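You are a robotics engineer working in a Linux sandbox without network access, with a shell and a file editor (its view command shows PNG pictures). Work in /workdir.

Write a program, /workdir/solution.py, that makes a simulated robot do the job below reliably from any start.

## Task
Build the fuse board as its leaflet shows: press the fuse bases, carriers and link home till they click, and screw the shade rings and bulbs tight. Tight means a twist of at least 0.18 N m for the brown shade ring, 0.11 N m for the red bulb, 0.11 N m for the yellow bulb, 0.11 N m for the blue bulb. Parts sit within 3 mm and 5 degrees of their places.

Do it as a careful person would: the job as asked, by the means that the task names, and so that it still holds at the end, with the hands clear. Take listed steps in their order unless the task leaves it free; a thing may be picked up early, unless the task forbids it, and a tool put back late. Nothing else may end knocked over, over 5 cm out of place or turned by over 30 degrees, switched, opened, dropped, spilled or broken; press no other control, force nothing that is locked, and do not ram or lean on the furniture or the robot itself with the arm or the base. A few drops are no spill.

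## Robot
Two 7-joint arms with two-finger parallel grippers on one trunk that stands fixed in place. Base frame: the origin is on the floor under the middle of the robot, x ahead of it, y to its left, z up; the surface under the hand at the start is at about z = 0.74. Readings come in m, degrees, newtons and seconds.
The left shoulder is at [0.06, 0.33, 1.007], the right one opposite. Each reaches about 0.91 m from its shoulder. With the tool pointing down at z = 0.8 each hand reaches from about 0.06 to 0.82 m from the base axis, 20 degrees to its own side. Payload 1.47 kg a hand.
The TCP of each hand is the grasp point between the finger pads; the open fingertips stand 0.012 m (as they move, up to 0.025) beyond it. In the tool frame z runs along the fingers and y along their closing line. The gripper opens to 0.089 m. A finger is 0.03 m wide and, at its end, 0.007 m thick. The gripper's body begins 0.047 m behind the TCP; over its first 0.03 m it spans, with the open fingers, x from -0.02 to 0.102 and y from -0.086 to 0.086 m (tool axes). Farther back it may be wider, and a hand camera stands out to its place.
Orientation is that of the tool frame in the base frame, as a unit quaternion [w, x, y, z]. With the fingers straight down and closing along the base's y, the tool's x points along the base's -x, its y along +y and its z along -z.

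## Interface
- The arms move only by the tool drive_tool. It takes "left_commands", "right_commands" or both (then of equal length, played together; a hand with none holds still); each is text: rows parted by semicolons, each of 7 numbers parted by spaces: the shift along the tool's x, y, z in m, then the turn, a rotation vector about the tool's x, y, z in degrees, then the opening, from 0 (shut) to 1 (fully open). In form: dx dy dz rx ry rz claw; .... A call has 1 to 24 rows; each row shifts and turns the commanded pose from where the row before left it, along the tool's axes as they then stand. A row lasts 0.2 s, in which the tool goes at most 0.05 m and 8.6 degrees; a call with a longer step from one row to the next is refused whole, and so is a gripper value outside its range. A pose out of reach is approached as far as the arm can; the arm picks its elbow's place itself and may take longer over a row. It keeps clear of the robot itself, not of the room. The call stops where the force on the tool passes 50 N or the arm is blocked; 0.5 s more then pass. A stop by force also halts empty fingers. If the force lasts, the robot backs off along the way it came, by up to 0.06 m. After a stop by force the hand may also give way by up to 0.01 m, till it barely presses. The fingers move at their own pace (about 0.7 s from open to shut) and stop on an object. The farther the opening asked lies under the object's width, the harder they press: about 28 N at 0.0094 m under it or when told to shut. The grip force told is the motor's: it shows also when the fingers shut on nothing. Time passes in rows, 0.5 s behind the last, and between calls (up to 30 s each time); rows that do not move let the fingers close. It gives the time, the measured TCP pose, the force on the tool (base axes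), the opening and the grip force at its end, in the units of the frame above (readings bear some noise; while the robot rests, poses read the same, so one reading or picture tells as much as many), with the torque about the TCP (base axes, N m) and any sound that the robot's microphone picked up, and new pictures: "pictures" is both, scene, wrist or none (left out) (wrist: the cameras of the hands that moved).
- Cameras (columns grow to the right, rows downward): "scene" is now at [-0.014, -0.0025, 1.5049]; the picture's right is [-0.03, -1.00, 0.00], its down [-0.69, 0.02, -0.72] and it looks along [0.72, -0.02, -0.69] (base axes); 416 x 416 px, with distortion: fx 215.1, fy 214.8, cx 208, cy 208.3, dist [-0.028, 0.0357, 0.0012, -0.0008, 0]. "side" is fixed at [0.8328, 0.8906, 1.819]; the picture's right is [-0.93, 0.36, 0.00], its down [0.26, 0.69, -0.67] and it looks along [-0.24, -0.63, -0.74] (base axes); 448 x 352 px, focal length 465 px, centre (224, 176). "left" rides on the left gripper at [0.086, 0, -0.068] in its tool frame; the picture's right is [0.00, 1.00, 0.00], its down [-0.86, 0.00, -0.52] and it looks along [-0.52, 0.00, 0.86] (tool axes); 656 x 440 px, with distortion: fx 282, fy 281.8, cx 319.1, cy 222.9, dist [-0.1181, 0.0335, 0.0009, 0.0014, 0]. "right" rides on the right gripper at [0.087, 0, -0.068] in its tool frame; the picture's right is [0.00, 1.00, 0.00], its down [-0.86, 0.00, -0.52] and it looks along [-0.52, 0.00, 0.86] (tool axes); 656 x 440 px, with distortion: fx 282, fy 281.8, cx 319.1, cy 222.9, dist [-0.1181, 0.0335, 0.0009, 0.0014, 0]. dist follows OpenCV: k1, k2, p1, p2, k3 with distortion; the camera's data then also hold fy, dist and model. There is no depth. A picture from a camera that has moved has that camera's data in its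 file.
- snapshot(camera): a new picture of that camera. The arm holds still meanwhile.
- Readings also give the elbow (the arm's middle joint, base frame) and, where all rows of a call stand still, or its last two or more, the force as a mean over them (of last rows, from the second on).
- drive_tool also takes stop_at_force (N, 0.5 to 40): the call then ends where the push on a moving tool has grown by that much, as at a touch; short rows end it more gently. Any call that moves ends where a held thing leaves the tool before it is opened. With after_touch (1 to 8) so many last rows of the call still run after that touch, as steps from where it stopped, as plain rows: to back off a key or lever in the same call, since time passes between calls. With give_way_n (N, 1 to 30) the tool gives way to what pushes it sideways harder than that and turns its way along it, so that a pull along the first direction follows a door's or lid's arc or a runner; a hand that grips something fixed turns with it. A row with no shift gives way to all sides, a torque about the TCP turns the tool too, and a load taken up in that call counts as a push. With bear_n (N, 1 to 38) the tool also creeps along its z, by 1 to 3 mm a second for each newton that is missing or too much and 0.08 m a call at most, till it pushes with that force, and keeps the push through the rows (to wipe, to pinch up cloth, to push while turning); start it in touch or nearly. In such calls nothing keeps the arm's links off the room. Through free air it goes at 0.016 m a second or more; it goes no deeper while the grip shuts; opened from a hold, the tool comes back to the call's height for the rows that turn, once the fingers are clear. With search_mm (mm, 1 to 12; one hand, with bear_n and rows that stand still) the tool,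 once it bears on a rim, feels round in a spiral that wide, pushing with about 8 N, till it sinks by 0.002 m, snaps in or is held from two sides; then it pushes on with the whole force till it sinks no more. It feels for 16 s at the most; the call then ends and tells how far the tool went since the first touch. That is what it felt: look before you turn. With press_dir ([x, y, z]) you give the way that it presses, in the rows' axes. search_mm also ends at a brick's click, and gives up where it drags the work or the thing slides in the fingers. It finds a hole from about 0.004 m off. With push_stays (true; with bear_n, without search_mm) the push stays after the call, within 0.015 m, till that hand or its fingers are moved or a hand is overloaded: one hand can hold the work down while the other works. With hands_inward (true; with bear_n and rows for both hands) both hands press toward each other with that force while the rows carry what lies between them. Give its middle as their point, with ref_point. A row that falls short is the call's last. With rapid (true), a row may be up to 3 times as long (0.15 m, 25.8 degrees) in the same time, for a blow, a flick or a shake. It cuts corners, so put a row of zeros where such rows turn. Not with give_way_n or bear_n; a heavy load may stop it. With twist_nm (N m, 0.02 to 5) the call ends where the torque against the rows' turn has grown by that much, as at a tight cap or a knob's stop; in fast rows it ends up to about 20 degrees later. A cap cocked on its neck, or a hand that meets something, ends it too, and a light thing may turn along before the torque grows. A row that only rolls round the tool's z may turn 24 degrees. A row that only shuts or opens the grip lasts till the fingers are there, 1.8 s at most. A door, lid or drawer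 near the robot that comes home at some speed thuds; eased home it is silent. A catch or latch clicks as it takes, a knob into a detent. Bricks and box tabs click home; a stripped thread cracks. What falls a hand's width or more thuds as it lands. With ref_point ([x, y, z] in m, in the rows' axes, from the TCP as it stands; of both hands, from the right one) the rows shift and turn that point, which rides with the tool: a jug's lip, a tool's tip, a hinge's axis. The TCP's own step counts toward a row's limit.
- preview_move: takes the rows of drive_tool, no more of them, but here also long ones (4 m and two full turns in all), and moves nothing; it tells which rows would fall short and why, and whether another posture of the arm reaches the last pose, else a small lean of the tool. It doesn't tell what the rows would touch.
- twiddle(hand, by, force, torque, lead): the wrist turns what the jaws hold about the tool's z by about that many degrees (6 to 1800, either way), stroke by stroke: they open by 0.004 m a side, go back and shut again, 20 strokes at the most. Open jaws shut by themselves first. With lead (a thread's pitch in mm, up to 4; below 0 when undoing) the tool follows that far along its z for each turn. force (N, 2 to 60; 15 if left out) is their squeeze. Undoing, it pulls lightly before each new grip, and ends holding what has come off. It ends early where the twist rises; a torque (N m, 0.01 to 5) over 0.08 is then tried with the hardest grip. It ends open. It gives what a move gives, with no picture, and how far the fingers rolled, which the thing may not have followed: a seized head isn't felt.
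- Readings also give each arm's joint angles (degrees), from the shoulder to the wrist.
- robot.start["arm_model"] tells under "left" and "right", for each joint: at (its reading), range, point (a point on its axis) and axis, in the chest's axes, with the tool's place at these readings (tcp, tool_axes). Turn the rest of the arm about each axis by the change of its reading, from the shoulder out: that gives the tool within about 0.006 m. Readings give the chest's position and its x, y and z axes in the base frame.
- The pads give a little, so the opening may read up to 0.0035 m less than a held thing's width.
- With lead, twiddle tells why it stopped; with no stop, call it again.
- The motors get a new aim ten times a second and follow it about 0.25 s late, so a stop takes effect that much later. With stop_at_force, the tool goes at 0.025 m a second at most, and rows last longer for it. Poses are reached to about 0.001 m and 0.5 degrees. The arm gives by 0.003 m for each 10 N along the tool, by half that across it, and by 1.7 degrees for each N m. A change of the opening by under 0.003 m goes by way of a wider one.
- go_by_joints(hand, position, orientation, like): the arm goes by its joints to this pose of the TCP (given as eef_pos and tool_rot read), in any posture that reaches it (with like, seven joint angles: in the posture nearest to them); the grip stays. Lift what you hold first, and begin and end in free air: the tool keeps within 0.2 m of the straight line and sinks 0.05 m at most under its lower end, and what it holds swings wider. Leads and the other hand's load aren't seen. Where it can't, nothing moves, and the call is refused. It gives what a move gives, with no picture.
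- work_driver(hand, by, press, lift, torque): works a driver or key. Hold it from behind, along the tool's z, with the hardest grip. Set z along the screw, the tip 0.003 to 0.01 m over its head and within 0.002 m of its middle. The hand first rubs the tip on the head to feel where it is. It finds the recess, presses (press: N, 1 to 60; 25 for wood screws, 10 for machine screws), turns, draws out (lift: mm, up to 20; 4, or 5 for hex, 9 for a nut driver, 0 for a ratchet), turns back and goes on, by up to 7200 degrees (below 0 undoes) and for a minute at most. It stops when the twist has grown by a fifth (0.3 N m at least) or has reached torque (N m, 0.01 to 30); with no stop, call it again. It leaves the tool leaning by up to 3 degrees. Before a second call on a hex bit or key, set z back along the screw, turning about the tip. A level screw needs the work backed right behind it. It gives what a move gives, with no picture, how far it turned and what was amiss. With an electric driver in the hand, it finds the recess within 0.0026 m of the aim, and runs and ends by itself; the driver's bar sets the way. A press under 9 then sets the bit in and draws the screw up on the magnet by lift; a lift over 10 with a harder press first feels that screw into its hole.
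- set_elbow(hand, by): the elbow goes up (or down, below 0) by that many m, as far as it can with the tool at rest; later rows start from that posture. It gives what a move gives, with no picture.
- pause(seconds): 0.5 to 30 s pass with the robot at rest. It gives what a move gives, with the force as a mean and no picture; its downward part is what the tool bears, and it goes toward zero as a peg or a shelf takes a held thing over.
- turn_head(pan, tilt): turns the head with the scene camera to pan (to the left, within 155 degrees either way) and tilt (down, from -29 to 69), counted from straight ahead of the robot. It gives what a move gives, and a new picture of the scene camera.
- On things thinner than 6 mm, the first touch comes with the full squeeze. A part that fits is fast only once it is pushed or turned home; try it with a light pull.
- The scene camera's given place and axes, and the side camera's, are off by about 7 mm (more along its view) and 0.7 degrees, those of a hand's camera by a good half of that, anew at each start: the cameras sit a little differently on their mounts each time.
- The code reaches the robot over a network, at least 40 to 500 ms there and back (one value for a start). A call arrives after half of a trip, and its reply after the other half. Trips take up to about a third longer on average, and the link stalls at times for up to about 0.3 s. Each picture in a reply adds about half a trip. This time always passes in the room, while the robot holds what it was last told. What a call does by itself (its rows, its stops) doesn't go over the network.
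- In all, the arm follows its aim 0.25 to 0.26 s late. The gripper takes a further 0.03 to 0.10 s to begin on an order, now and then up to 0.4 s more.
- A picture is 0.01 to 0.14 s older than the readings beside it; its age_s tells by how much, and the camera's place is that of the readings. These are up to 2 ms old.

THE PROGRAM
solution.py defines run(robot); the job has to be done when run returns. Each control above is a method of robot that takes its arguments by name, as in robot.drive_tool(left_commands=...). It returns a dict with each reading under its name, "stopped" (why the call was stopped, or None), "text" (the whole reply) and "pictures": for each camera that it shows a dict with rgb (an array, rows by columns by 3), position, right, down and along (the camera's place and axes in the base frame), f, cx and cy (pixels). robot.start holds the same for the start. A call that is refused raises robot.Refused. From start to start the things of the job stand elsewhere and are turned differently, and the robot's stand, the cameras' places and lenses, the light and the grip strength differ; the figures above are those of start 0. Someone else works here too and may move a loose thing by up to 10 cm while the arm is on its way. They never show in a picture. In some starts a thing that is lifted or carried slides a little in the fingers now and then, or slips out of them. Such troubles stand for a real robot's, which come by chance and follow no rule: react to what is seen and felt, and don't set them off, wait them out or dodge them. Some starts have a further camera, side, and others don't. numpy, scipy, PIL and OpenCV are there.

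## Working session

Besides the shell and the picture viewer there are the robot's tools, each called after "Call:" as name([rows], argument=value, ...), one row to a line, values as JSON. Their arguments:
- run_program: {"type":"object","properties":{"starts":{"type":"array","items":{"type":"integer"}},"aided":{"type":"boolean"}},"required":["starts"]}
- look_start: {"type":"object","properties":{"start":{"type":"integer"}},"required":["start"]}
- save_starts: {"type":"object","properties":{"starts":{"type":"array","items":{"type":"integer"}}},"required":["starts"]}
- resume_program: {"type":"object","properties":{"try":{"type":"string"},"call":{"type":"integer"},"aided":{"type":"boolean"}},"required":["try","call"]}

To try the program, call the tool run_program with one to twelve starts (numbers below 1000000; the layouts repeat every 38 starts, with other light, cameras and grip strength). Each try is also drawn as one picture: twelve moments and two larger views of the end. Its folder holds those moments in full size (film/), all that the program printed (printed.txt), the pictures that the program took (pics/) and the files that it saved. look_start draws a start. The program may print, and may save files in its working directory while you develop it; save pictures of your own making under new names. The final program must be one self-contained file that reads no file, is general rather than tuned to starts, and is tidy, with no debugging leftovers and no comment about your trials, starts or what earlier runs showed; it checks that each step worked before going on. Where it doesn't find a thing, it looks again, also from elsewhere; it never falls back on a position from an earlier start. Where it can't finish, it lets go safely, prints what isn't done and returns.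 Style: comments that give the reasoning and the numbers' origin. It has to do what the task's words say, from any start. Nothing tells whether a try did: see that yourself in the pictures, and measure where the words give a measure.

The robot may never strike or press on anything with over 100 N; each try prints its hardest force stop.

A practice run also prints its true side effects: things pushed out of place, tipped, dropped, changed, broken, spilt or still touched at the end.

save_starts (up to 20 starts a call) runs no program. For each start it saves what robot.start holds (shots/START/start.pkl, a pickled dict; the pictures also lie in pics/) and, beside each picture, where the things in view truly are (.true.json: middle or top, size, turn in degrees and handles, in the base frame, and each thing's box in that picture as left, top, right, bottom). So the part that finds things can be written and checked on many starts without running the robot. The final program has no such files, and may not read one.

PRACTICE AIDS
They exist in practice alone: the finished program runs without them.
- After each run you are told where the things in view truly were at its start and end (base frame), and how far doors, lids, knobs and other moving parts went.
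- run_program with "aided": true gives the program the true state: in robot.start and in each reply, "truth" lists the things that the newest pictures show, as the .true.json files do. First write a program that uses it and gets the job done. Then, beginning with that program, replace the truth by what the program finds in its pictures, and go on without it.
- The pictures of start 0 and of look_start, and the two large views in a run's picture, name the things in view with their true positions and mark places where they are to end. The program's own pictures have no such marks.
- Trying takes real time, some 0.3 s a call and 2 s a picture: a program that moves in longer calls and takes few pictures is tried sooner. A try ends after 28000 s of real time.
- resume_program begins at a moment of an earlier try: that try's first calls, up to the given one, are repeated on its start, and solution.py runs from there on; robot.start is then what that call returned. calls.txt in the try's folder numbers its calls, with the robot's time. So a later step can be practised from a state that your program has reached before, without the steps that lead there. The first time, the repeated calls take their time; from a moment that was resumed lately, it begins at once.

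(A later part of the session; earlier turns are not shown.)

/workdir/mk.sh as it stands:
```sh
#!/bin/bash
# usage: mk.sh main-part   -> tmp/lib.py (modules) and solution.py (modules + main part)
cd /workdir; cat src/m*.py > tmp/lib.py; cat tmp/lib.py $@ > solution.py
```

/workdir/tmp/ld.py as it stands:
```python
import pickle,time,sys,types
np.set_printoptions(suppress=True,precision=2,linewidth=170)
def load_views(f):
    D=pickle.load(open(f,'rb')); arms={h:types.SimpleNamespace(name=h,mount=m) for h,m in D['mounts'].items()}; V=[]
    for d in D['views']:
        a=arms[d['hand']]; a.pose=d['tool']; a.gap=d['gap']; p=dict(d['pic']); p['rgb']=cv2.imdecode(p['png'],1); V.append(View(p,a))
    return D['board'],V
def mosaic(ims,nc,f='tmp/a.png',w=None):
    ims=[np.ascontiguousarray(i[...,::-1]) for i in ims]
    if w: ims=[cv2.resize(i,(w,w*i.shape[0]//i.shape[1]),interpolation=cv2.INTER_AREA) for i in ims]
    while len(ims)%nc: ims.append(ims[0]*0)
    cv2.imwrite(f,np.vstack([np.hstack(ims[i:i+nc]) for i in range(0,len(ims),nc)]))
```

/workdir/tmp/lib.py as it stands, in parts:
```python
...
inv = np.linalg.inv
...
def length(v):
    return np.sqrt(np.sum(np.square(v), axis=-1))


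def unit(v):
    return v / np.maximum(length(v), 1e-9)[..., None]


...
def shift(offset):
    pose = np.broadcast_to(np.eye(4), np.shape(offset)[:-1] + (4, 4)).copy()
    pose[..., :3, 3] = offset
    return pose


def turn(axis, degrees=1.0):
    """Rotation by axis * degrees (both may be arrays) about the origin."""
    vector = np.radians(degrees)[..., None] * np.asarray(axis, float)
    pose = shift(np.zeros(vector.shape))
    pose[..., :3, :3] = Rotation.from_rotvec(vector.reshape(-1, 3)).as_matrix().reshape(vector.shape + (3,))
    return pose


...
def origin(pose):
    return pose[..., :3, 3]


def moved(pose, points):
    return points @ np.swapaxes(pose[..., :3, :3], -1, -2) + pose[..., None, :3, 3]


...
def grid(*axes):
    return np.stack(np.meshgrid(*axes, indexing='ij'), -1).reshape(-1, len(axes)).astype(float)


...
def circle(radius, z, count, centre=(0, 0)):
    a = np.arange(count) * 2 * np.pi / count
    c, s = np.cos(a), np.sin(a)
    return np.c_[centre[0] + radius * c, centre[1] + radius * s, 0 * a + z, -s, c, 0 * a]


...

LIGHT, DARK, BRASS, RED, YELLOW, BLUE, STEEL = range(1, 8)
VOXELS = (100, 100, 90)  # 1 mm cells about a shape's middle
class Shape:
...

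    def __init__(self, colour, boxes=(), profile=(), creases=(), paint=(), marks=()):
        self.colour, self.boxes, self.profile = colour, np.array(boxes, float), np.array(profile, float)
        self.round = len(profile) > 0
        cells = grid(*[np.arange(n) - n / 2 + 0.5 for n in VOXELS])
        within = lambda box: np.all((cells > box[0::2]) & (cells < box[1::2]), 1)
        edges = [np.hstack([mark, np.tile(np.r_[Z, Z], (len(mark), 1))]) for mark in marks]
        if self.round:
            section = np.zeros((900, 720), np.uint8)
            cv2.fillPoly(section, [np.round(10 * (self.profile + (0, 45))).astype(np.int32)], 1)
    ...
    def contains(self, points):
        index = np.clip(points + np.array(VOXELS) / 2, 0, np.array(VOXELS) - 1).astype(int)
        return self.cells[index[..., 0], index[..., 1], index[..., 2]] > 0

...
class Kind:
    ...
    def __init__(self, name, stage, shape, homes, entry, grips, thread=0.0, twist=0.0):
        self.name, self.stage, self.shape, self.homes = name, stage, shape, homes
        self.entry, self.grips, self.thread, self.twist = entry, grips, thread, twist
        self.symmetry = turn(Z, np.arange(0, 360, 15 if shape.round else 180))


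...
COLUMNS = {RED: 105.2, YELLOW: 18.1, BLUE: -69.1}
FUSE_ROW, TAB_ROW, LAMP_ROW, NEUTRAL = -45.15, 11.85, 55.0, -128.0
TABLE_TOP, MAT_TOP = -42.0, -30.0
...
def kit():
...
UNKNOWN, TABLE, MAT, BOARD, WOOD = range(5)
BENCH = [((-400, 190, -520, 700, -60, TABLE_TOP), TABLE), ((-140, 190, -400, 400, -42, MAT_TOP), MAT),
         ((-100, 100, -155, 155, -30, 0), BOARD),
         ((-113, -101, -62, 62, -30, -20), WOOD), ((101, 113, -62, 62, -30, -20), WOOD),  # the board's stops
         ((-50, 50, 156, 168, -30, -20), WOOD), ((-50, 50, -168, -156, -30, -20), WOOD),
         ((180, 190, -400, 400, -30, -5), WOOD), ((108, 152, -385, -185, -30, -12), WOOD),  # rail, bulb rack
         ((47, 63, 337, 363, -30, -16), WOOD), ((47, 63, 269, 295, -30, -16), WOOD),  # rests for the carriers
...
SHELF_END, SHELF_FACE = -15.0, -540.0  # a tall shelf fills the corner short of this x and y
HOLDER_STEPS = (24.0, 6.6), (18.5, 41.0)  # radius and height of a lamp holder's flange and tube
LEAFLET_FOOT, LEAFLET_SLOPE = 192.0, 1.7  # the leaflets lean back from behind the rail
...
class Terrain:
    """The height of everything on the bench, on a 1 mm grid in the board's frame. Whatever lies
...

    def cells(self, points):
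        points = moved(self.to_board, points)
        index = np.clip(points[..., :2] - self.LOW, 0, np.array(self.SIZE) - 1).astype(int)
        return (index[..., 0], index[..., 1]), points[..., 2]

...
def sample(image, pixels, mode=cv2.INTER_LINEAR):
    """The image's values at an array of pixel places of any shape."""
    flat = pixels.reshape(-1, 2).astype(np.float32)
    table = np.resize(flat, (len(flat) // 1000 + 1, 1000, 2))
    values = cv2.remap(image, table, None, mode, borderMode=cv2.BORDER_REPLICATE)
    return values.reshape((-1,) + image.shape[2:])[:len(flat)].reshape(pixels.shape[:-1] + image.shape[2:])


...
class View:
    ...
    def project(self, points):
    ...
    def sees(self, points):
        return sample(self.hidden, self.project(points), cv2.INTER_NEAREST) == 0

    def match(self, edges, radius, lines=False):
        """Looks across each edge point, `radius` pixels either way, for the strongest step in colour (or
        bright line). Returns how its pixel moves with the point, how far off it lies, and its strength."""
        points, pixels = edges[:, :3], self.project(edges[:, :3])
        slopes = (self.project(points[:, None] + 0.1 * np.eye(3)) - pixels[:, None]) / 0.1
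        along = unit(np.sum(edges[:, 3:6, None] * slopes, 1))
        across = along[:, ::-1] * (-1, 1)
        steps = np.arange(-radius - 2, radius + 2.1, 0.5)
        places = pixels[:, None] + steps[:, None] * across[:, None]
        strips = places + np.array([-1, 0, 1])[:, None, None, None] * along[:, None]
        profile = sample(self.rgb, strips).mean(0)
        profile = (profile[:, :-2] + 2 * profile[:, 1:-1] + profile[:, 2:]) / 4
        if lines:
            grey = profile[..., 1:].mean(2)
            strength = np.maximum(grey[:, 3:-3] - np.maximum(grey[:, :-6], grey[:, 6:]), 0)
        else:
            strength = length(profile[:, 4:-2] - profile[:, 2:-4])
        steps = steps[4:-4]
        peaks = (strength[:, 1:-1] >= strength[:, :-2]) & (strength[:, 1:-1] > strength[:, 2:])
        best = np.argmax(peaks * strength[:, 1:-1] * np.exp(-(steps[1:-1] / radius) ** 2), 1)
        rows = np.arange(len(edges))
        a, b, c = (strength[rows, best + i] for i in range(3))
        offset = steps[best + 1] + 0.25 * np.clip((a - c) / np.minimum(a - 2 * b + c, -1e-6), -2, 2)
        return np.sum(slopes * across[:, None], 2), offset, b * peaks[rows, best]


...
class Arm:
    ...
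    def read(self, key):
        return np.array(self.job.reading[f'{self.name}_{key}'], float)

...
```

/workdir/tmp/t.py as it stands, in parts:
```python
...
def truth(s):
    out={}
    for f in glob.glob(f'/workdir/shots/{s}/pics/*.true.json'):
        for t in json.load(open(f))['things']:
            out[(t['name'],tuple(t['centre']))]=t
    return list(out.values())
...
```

View /workdir/tmp/a.png

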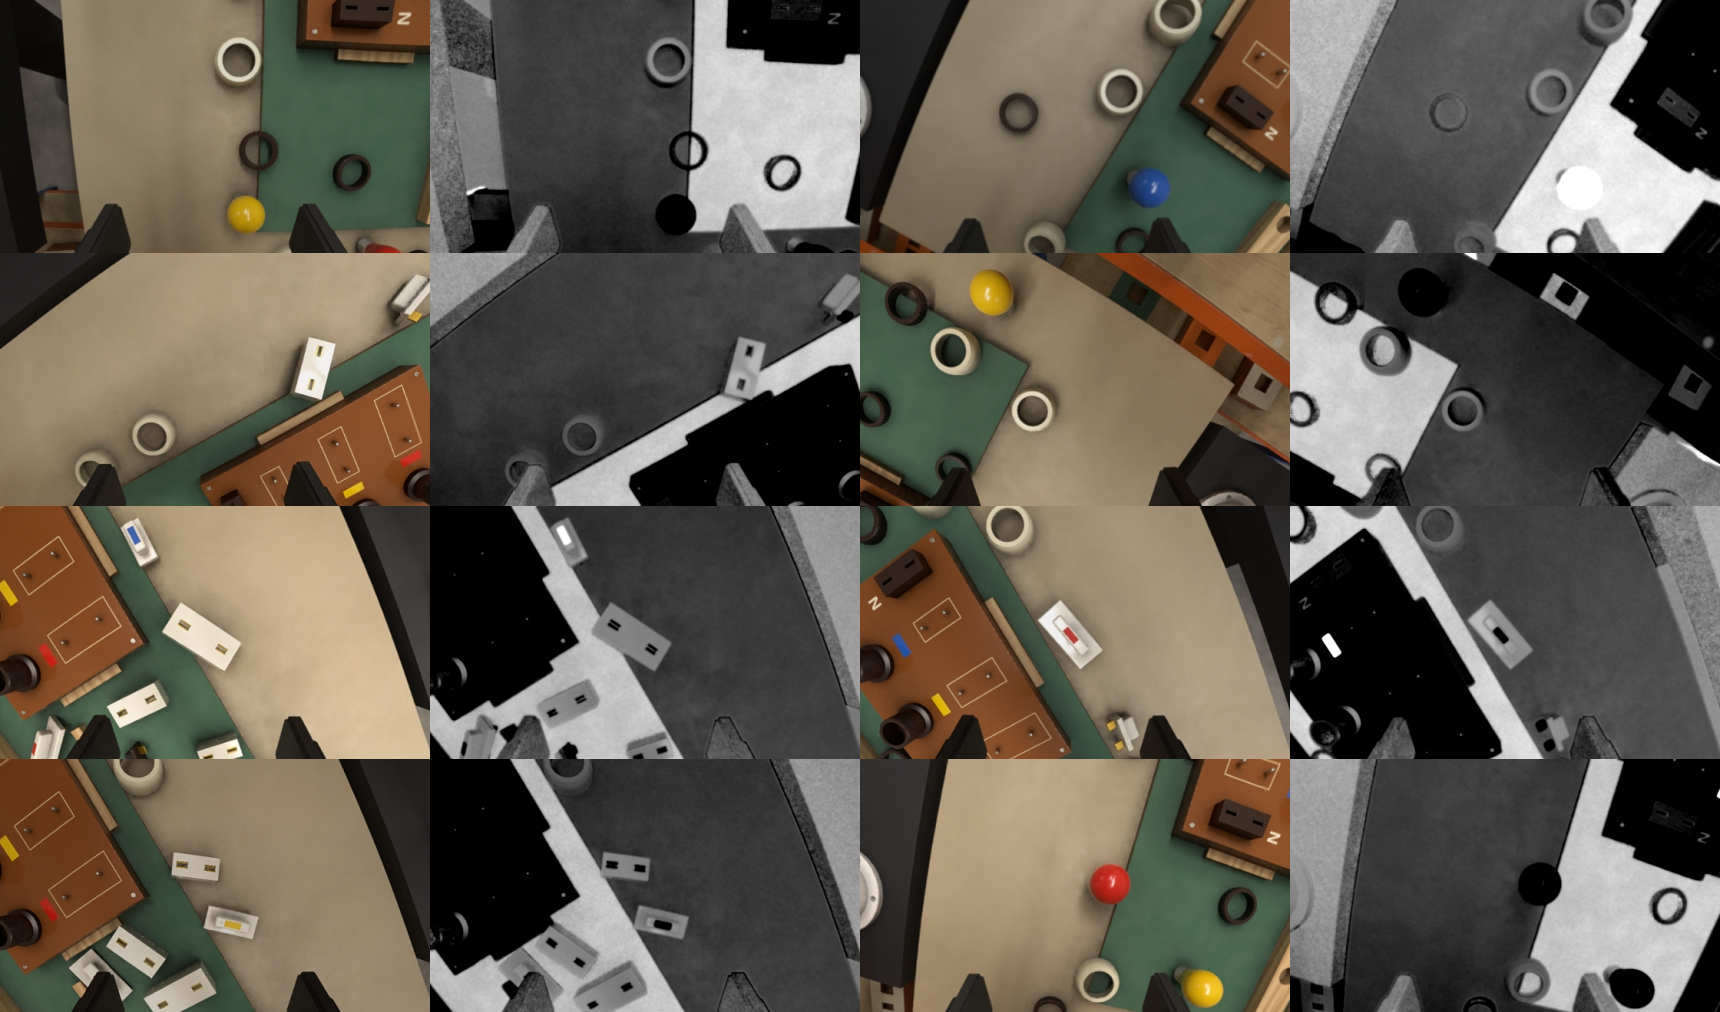

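```bash
cd /workdir; python3 - <<'E'
s=open('src/m3_terrain.py').read()
a=s.index('    def __init__'); b=s.index('    def cells')
s=s[:a]+'''    def __init__(self, board, parts=()):
        self.to_board = inv(board)
        ahead = np.arange(self.SIZE[0])[:, None] + self.LOW[0] - LEAFLET_FOOT
        heights = np.full(self.SIZE, TABLE_TOP, np.float32) + np.float32(LEAFLET_SLOPE * np.maximum(ahead, 0))
        self.surfaces = np.full(self.SIZE, UNKNOWN, np.uint8)
        for box, surface in BENCH:
            (x0, y0), (x1, y1) = np.maximum(np.reshape(box[:4], (2, 2)).T - self.LOW, 0).astype(int)
            heights[x0:x1, y0:y1] = np.maximum(heights[x0:x1, y0:y1], box[5])
            self.surfaces[x0:x1, y0:y1] = surface
        for y, (radius, top) in itertools.product(COLUMNS.values(), HOLDER_STEPS):
            for plan, value in ((heights, top), (self.surfaces, UNKNOWN)):
                cv2.circle(plan, (int(y - self.LOW[1]), int(LAMP_ROW - self.LOW[0])), round(radius), value, -1)
        for part in parts:
            index, z = self.cells(moved(part.pose, part.kind.shape.skin))
            np.maximum.at(heights, index, z + 0.5)
        discs = {gap: cv2.getStructuringElement(cv2.MORPH_ELLIPSE, (2 * gap + 1,) * 2) for gap in (2, 7)}
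        self.heights = {0: heights, **{gap: cv2.dilate(heights, disc) for gap, disc in discs.items()}}

'''+s[b:]
open('src/m3_terrain.py','w').write(s)
s=open('src/m4_view.py').read()
s=s.replace('''    def match(self, edges''','''    def backdrop(self, bench):
        """For each pixel, the surface of the bare bench that it would show, and that surface's height."""
        rows, columns = self.hidden.shape
        lens = np.array([[self.focal[0], 0, self.centre[0]], [0, self.focal[1], self.centre[1]], [0, 0, 1]])
        pixels = grid(np.arange(0.5, rows, 2), np.arange(0.5, columns, 2))[:, None, ::-1]
        flat = cv2.undistortPointsIter(pixels, lens, self.distortion, None, None, (cv2.TERM_CRITERIA_COUNT, 12, 0))
        camera = bench.to_board @ self.camera
        rays = np.c_[flat[:, 0], np.ones(len(flat))] @ camera[:3, :3].T
        slopes = np.float32(rays[:, 1::-1] / np.maximum(-rays[:, 2:], 0.01)).reshape(rows // 2, columns // 2, 2)
        surface, height = np.zeros(slopes.shape[:2], np.uint8), np.zeros(slopes.shape[:2], np.int8)
        for z in range(int(TABLE_TOP), 48, 3):  # from the bottom up, so that the highest hit stays
            cells = slopes * np.float32(camera[2, 3] - z) + np.float32(camera[1::-1, 3] - bench.LOW[::-1] - 0.5)
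            hit = cv2.remap(bench.heights[0], cells, None, cv2.INTER_NEAREST, borderValue=TABLE_TOP) >= z - 1
            surface[hit], height[hit] = cv2.remap(bench.surfaces, cells, None, cv2.INTER_NEAREST)[hit], z
        surface[cv2.morphologyEx(surface, cv2.MORPH_GRADIENT, np.ones((3, 3), np.uint8)) > 0] = UNKNOWN
        return (cv2.resize(plan, (columns, rows), interpolation=cv2.INTER_NEAREST) for plan in (surface, height))

    def match(self, edges''')
open('src/m4_view.py','w').write(s)
E
./mk.sh src/x_survey.py
cat > tmp/a6.py <<'E'
exec(open('tmp/lib.py').read()); exec(open('tmp/ld.py').read()); sys.path.insert(0,'tmp')
from t import truth
import collections
K={k.name:k for k in kit()}
def kind_of(t):
    n=t['name']
    for k in K:
        if n.endswith(k): return K[k]
S=collections.defaultdict(list); ims=[]; refs=[]
for s in (0,1,2,3,4,5,6,7,8,9,10,11,12,16,18,27,33,35):
    board,V=load_views(f'data/{s}.pkl'); bench=Terrain(board)
    for i,v in enumerate(V):
        t0=time.time(); surf,h=v.backdrop(bench); dt=time.time()-t0
        L=np.log(cv2.GaussianBlur(v.rgb,(0,0),0.8)+np.float32(8)); F=np.dstack([L[...,0]-L[...,1],L[...,2]-L[...,1],L[...,1]])
        ok=v.hidden==0
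        if s==3 and i in(1,5,9,18,21,22): ims.append((v.rgb*0.6+np.array([[0,0,0],[0,0,100],[100,0,0],[0,100,0],[100,100,0]])[surf*ok]).astype(np.uint8))
        if (ok&(surf==TABLE)).sum()<3000 or (ok&(surf==MAT)).sum()<3000: continue
        tb=np.median(F[ok&(surf==TABLE)],0); mt=np.median(F[ok&(surf==MAT)],0); refs.append(np.r_[s,i,tb,mt-tb])
        for n,c in (('table',TABLE),('mat',MAT),('board',BOARD),('wood',WOOD)): S[n].append(F[ok&(surf==c)][::200]-tb)
        for t in truth(s):
            if t['tilt']>0: continue
            k=kind_of(t); P=shift(1000*np.array(t['centre']))@turn(Z,t['yaw']); eye=moved(inv(P),origin(v.camera)[None])[0]
            if length(eye)>380: continue
            sh=k.shape; pts=sh.skin[::7]; col=sh.skin_colours[::7]
            vis=~sh.contains(pts[:,None]+unit(eye-pts)[:,None]*np.arange(2,60,2)[:,None]).any(1)
            px=v.project(moved(P,pts)); m=np.zeros(ok.shape,np.uint8); q=np.round(v.project(moved(P,sh.skin))).astype(int); g=(q>=0).all(1)&(q<(656,440)).all(1); m[q[g,1],q[g,0]]=1
            m=cv2.erode(cv2.morphologyEx(m,cv2.MORPH_CLOSE,np.ones((3,3))),np.ones((3,3)))
            vis&=v.sees(moved(P,pts))&(sample(m,px,cv2.INTER_NEAREST)>0)
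            for c in set(col[vis]): S[k.name.split()[-1]+str(c)].append(sample(F,px[vis&(col==c)])-tb)
mosaic(ims,3,w=500); print(dt)
refs=np.array(refs)
for s in (0,3,5): 
    for r in refs[refs[:,0]==s][::3]: print(r)
print(refs[:,2:].mean(0),refs[:,2:].std(0),len(refs))
for n,l in sorted(S.items()):
    a=np.vstack(l); print(f'{n:10}',len(a),*[np.percentile(a[:,j],(5,25,50,75,95)) for j in range(3)])
pickle.dump({n:np.vstack(l) for n,l in S.items()},open('tmp/col.pkl','wb'))
E
python3 tmp/a6.py
```

```text
0.03142523765563965
[ 0.    0.    0.08 -0.18  5.23 -0.39 -0.03 -0.36]
[ 0.    3.    0.08 -0.17  5.34 -0.38 -0.05 -0.6 ]
[ 0.    6.    0.08 -0.18  5.19 -0.37 -0.03 -0.5 ]
[ 0.    9.    0.08 -0.18  5.29 -0.37 -0.03 -0.47]
[ 0.   12.    0.08 -0.17  4.93 -0.39 -0.01 -0.3 ]
[ 0.   15.    0.08 -0.17  4.93 -0.39 -0.02 -0.34]
[ 0.   18.    0.08 -0.16  5.02 -0.38 -0.02 -0.33]
[ 0.   21.    0.08 -0.17  4.92 -0.39 -0.02 -0.31]
[ 3.    0.    0.1  -0.18  5.16 -0.38 -0.03 -0.48]
[ 3.    3.    0.09 -0.16  5.19 -0.38 -0.04 -0.54]
[ 3.    6.    0.09 -0.16  5.12 -0.38 -0.05 -0.42]
[ 3.    9.    0.09 -0.17  5.16 -0.37 -0.03 -0.39]
[ 3.   12.    0.11 -0.22  4.84 -0.39 -0.01 -0.34]
[ 3.   15.    0.11 -0.22  4.89 -0.39 -0.01 -0.39]
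[ 3.   18.    0.11 -0.21  4.84 -0.39 -0.02 -0.31]
[ 3.   21.    0.13 -0.22  4.7  -0.41 -0.01 -0.18]
[ 5.    0.    0.11 -0.18  5.12 -0.37 -0.03 -0.45]
[ 5.    3.    0.11 -0.17  5.18 -0.37 -0.04 -0.52]
[ 5.    6.    0.1  -0.16  5.18 -0.37 -0.04 -0.4 ]
[ 5.    9.    0.11 -0.17  5.21 -0.37 -0.04 -0.44]
[ 5.   12.    0.16 -0.23  4.92 -0.38 -0.01 -0.36]
[ 5.   15.    0.16 -0.23  4.91 -0.38 -0.01 -0.38]
[ 5.   18.    0.16 -0.22  4.86 -0.38 -0.02 -0.36]
[ 5.   21.    0.18 -0.24  4.82 -0.4  -0.   -0.28]
[ 0.11 -0.2   5.04 -0.38 -0.02 -0.42] [0.03 0.03 0.14 0.01 0.01 0.09] 432
base1      114617 [-0.14 -0.11 -0.09 -0.07 -0.01] [-0.05  0.02  0.11  0.14  0.19] [-0.83 -0.43  0.28  0.36  0.49]
base3      6822 [-0.1  -0.05 -0.01  0.03  0.08] [-0.33 -0.19 -0.09  0.03  0.14] [-0.7  -0.37 -0.14  0.15  0.37]
board      74813 [-0.    0.19  0.35  0.4   0.44] [-0.49 -0.37 -0.26 -0.03  0.13] [-0.93 -0.7  -0.54 -0.26  0.26]
bulb4      26666 [0.31 0.77 1.05 1.2  1.33] [-0.19 -0.12 -0.07 -0.02  0.09] [-1.52 -1.27 -1.1  -0.89 -0.54]
bulb5      23411 [0.01 0.09 0.11 0.13 0.16] [-2.   -1.6  -1.3  -0.93 -0.39] [-0.69 -0.27  0.04  0.22  0.39]
bulb6      24647 [-0.71 -0.62 -0.53 -0.4  -0.12] [0.22 0.53 0.7  0.76 0.8 ] [-1.17 -0.88 -0.64 -0.44 -0.18]
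bulb7      12986 [-0.17 -0.09 -0.04  0.02  0.12] [-0.16 -0.07 -0.02  0.03  0.08] [-1.04 -0.79 -0.64 -0.5  -0.31]
carrier1   66619 [-0.11 -0.08 -0.07 -0.06 -0.02] [0.02 0.08 0.11 0.12 0.16] [-0.43 -0.09  0.16  0.31  0.43]
carrier3   9 [-0.22  0.03  0.06  0.07  0.09] [-0.37 -0.27 -0.18 -0.11 -0.09] [-1.9  -1.2  -1.   -0.88 -0.85]
carrier4   2459 [-0.06  0.22  0.59  0.88  1.08] [0.01 0.06 0.09 0.12 0.15] [-0.9  -0.72 -0.41  0.03  0.38]
carrier5   1395 [-0.06 -0.    0.03  0.06  0.09] [-1.01 -0.82 -0.64 -0.39 -0.13] [0.08 0.17 0.22 0.26 0.32]
carrier6   363 [-0.56 -0.47 -0.4  -0.27 -0.16] [0.3  0.46 0.61 0.67 0.72] [-0.49 -0.41 -0.3  -0.18  0.16]
dome1      77511 [-0.1  -0.06 -0.05 -0.02  0.02] [-0.12 -0.04  0.01  0.04  0.07] [-1.03 -0.53 -0.09  0.25  0.45]
link2      2364 [-0.16 -0.09 -0.05  0.03  0.15] [-0.04  0.03  0.07  0.11  0.14] [-1.98 -1.63 -1.33 -1.07 -0.75]
mat        110229 [-0.42 -0.4  -0.38 -0.36 -0.06] [-0.06 -0.04 -0.02 -0.01  0.1 ] [-0.89 -0.56 -0.42 -0.3   0.09]
ring2      54733 [-0.32 -0.09  0.02  0.09  0.17] [-0.11 -0.05 -0.01  0.05  0.15] [-2.12 -1.68 -1.33 -1.04 -0.47]
table      135027 [-0.04 -0.01  0.    0.01  0.03] [-0.03 -0.01  0.    0.01  0.04] [-0.42 -0.07  0.    0.05  0.2 ]
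wood       17119 [-0.05  0.07  0.09  0.11  0.15] [-0.22 -0.17 -0.13 -0.09  0.04] [-0.88 -0.54 -0.22  0.07  0.32]
```

View /workdir/tmp/a.png

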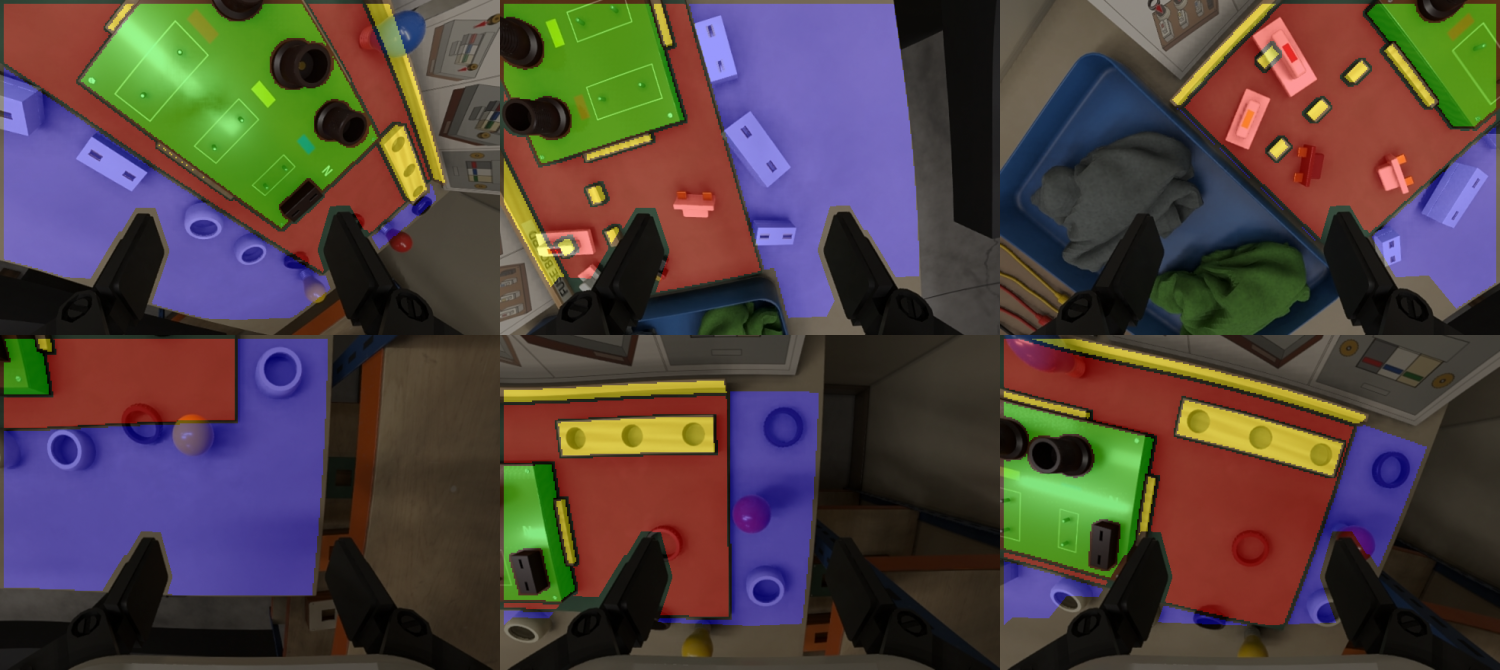

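```bash
cd /workdir; python3 - <<'E'
s=open('src/m1_models.py').read()
s=s.replace("LIGHT, DARK, BRASS, RED, YELLOW, BLUE, STEEL = range(1, 8)","UNSURE, LIGHT, DARK, GREY, RED, YELLOW, BLUE, BARE = range(8)  # what a pixel shows; brass counts as yellow")
s=s.replace("BRASS","YELLOW").replace("STEEL","GREY")
s=s.replace("((-400, 190, -520, 700, -60, TABLE_TOP), TABLE)","((-385, 190, -520, 700, -60, TABLE_TOP), TABLE)")
open('src/m1_models.py','w').write(s)
s=open('src/m4_view.py').read()
s=s.replace('''    def match(self, edges''','''    def classify(self, bench):
        """Sorts the pixels by colour. Ratios of the channels do not change with shading, and taking them
        against the table's removes the camera's cast; the limits lie midway between the measured classes."""
        surface, self.floor = self.backdrop(bench)
        surface[self.hidden > 0] = UNKNOWN
        red, green, blue = np.moveaxis(np.log(cv2.GaussianBlur(self.rgb, (0, 0), 0.8) + np.float32(8)), -1, 0)
        colour = np.dstack([red - green, blue - green, green])
        as_table = (colour - (surface == MAT)[..., None] * np.float32(MAT_COLOUR))[::4, ::4]
        known = np.isin(surface, (TABLE, MAT))[::4, ::4]
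        if known.sum() > 300:
            self.arm.table_colour = np.median(as_table[known], 0)
        local = np.zeros_like(as_table) + self.arm.table_colour
        for limit in (0.8, 0.3):  # the light is uneven, so follow the bare surface over some 30 pixels
            weight = np.float32(known & np.all(abs(as_table - local) < (0.06, 0.05, limit), 2))[..., None]
            local += cv2.GaussianBlur(weight * (as_table - local), (0, 0), 7) / (cv2.GaussianBlur(weight, (0, 0), 7)[..., None] + 0.02)
        warm, cold, bright = np.moveaxis(colour - cv2.resize(local, surface.shape[::-1]), -1, 0)
        table, white = surface == TABLE, cold - warm
        rules = [(self.hidden > 0, UNSURE), (warm > 0.6, RED), ((cold < -0.45) & (warm < 0.25), YELLOW), (cold > 0.3, BLUE),
                 (warm < -0.25, BARE), ((warm > 0.25) & (cold < -0.15), BARE), (bright < -0.95, DARK),
                 ((white < -0.13) & ~table & (surface != MAT), BARE), (bright < -0.55, GREY), (white < -0.13, UNSURE),
                 (~table | (white > 0.05) | (bright > 0.18), LIGHT), ((white < 0.03) & (bright > -0.2), BARE)]
        self.labels = np.select(*zip(*rules), UNSURE).astype(np.uint8)
        self.plain = np.isin(surface, (TABLE, MAT, WOOD))  # where nothing but a part has a part's colour

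    def match(self, edges''')
open('src/m4_view.py','w').write(s)
s=open('src/m1_models.py').read()
s=s.replace("HOLDER_STEPS =","MAT_COLOUR = -0.38, -0.02, -0.42  # log of red/green, blue/green and green, less the table's\nHOLDER_STEPS =")
open('src/m1_models.py','w').write(s)
E
./mk.sh src/x_survey.py
cat >> tmp/ld.py <<'E'
PAL=np.array([[60,60,60],[255,255,255],[120,0,160],[150,150,200],[255,0,0],[255,220,0],[0,80,255],[0,110,60]],np.uint8)
E
cat > tmp/a5.py <<'E'
exec(open('tmp/lib.py').read()); exec(open('tmp/ld.py').read())
ims=[]
for s,i in ((3,17),(10,17),(18,16),(8,21),(2,8),(5,4),(7,9),(12,22)):
    board,V=load_views(f'data/{s}.pkl'); v=V[i]; b=Terrain(board); t=time.time(); v.classify(b); t=time.time()-t
    ims+=[v.rgb[:330,50:610],(PAL[v.labels]*(0.5+0.5*v.plain[...,None])).astype(np.uint8)[:330,50:610]]
mosaic(ims,4,w=480); print(t)
E
python3 tmp/a5.py
```

```text
0.043915748596191406
```

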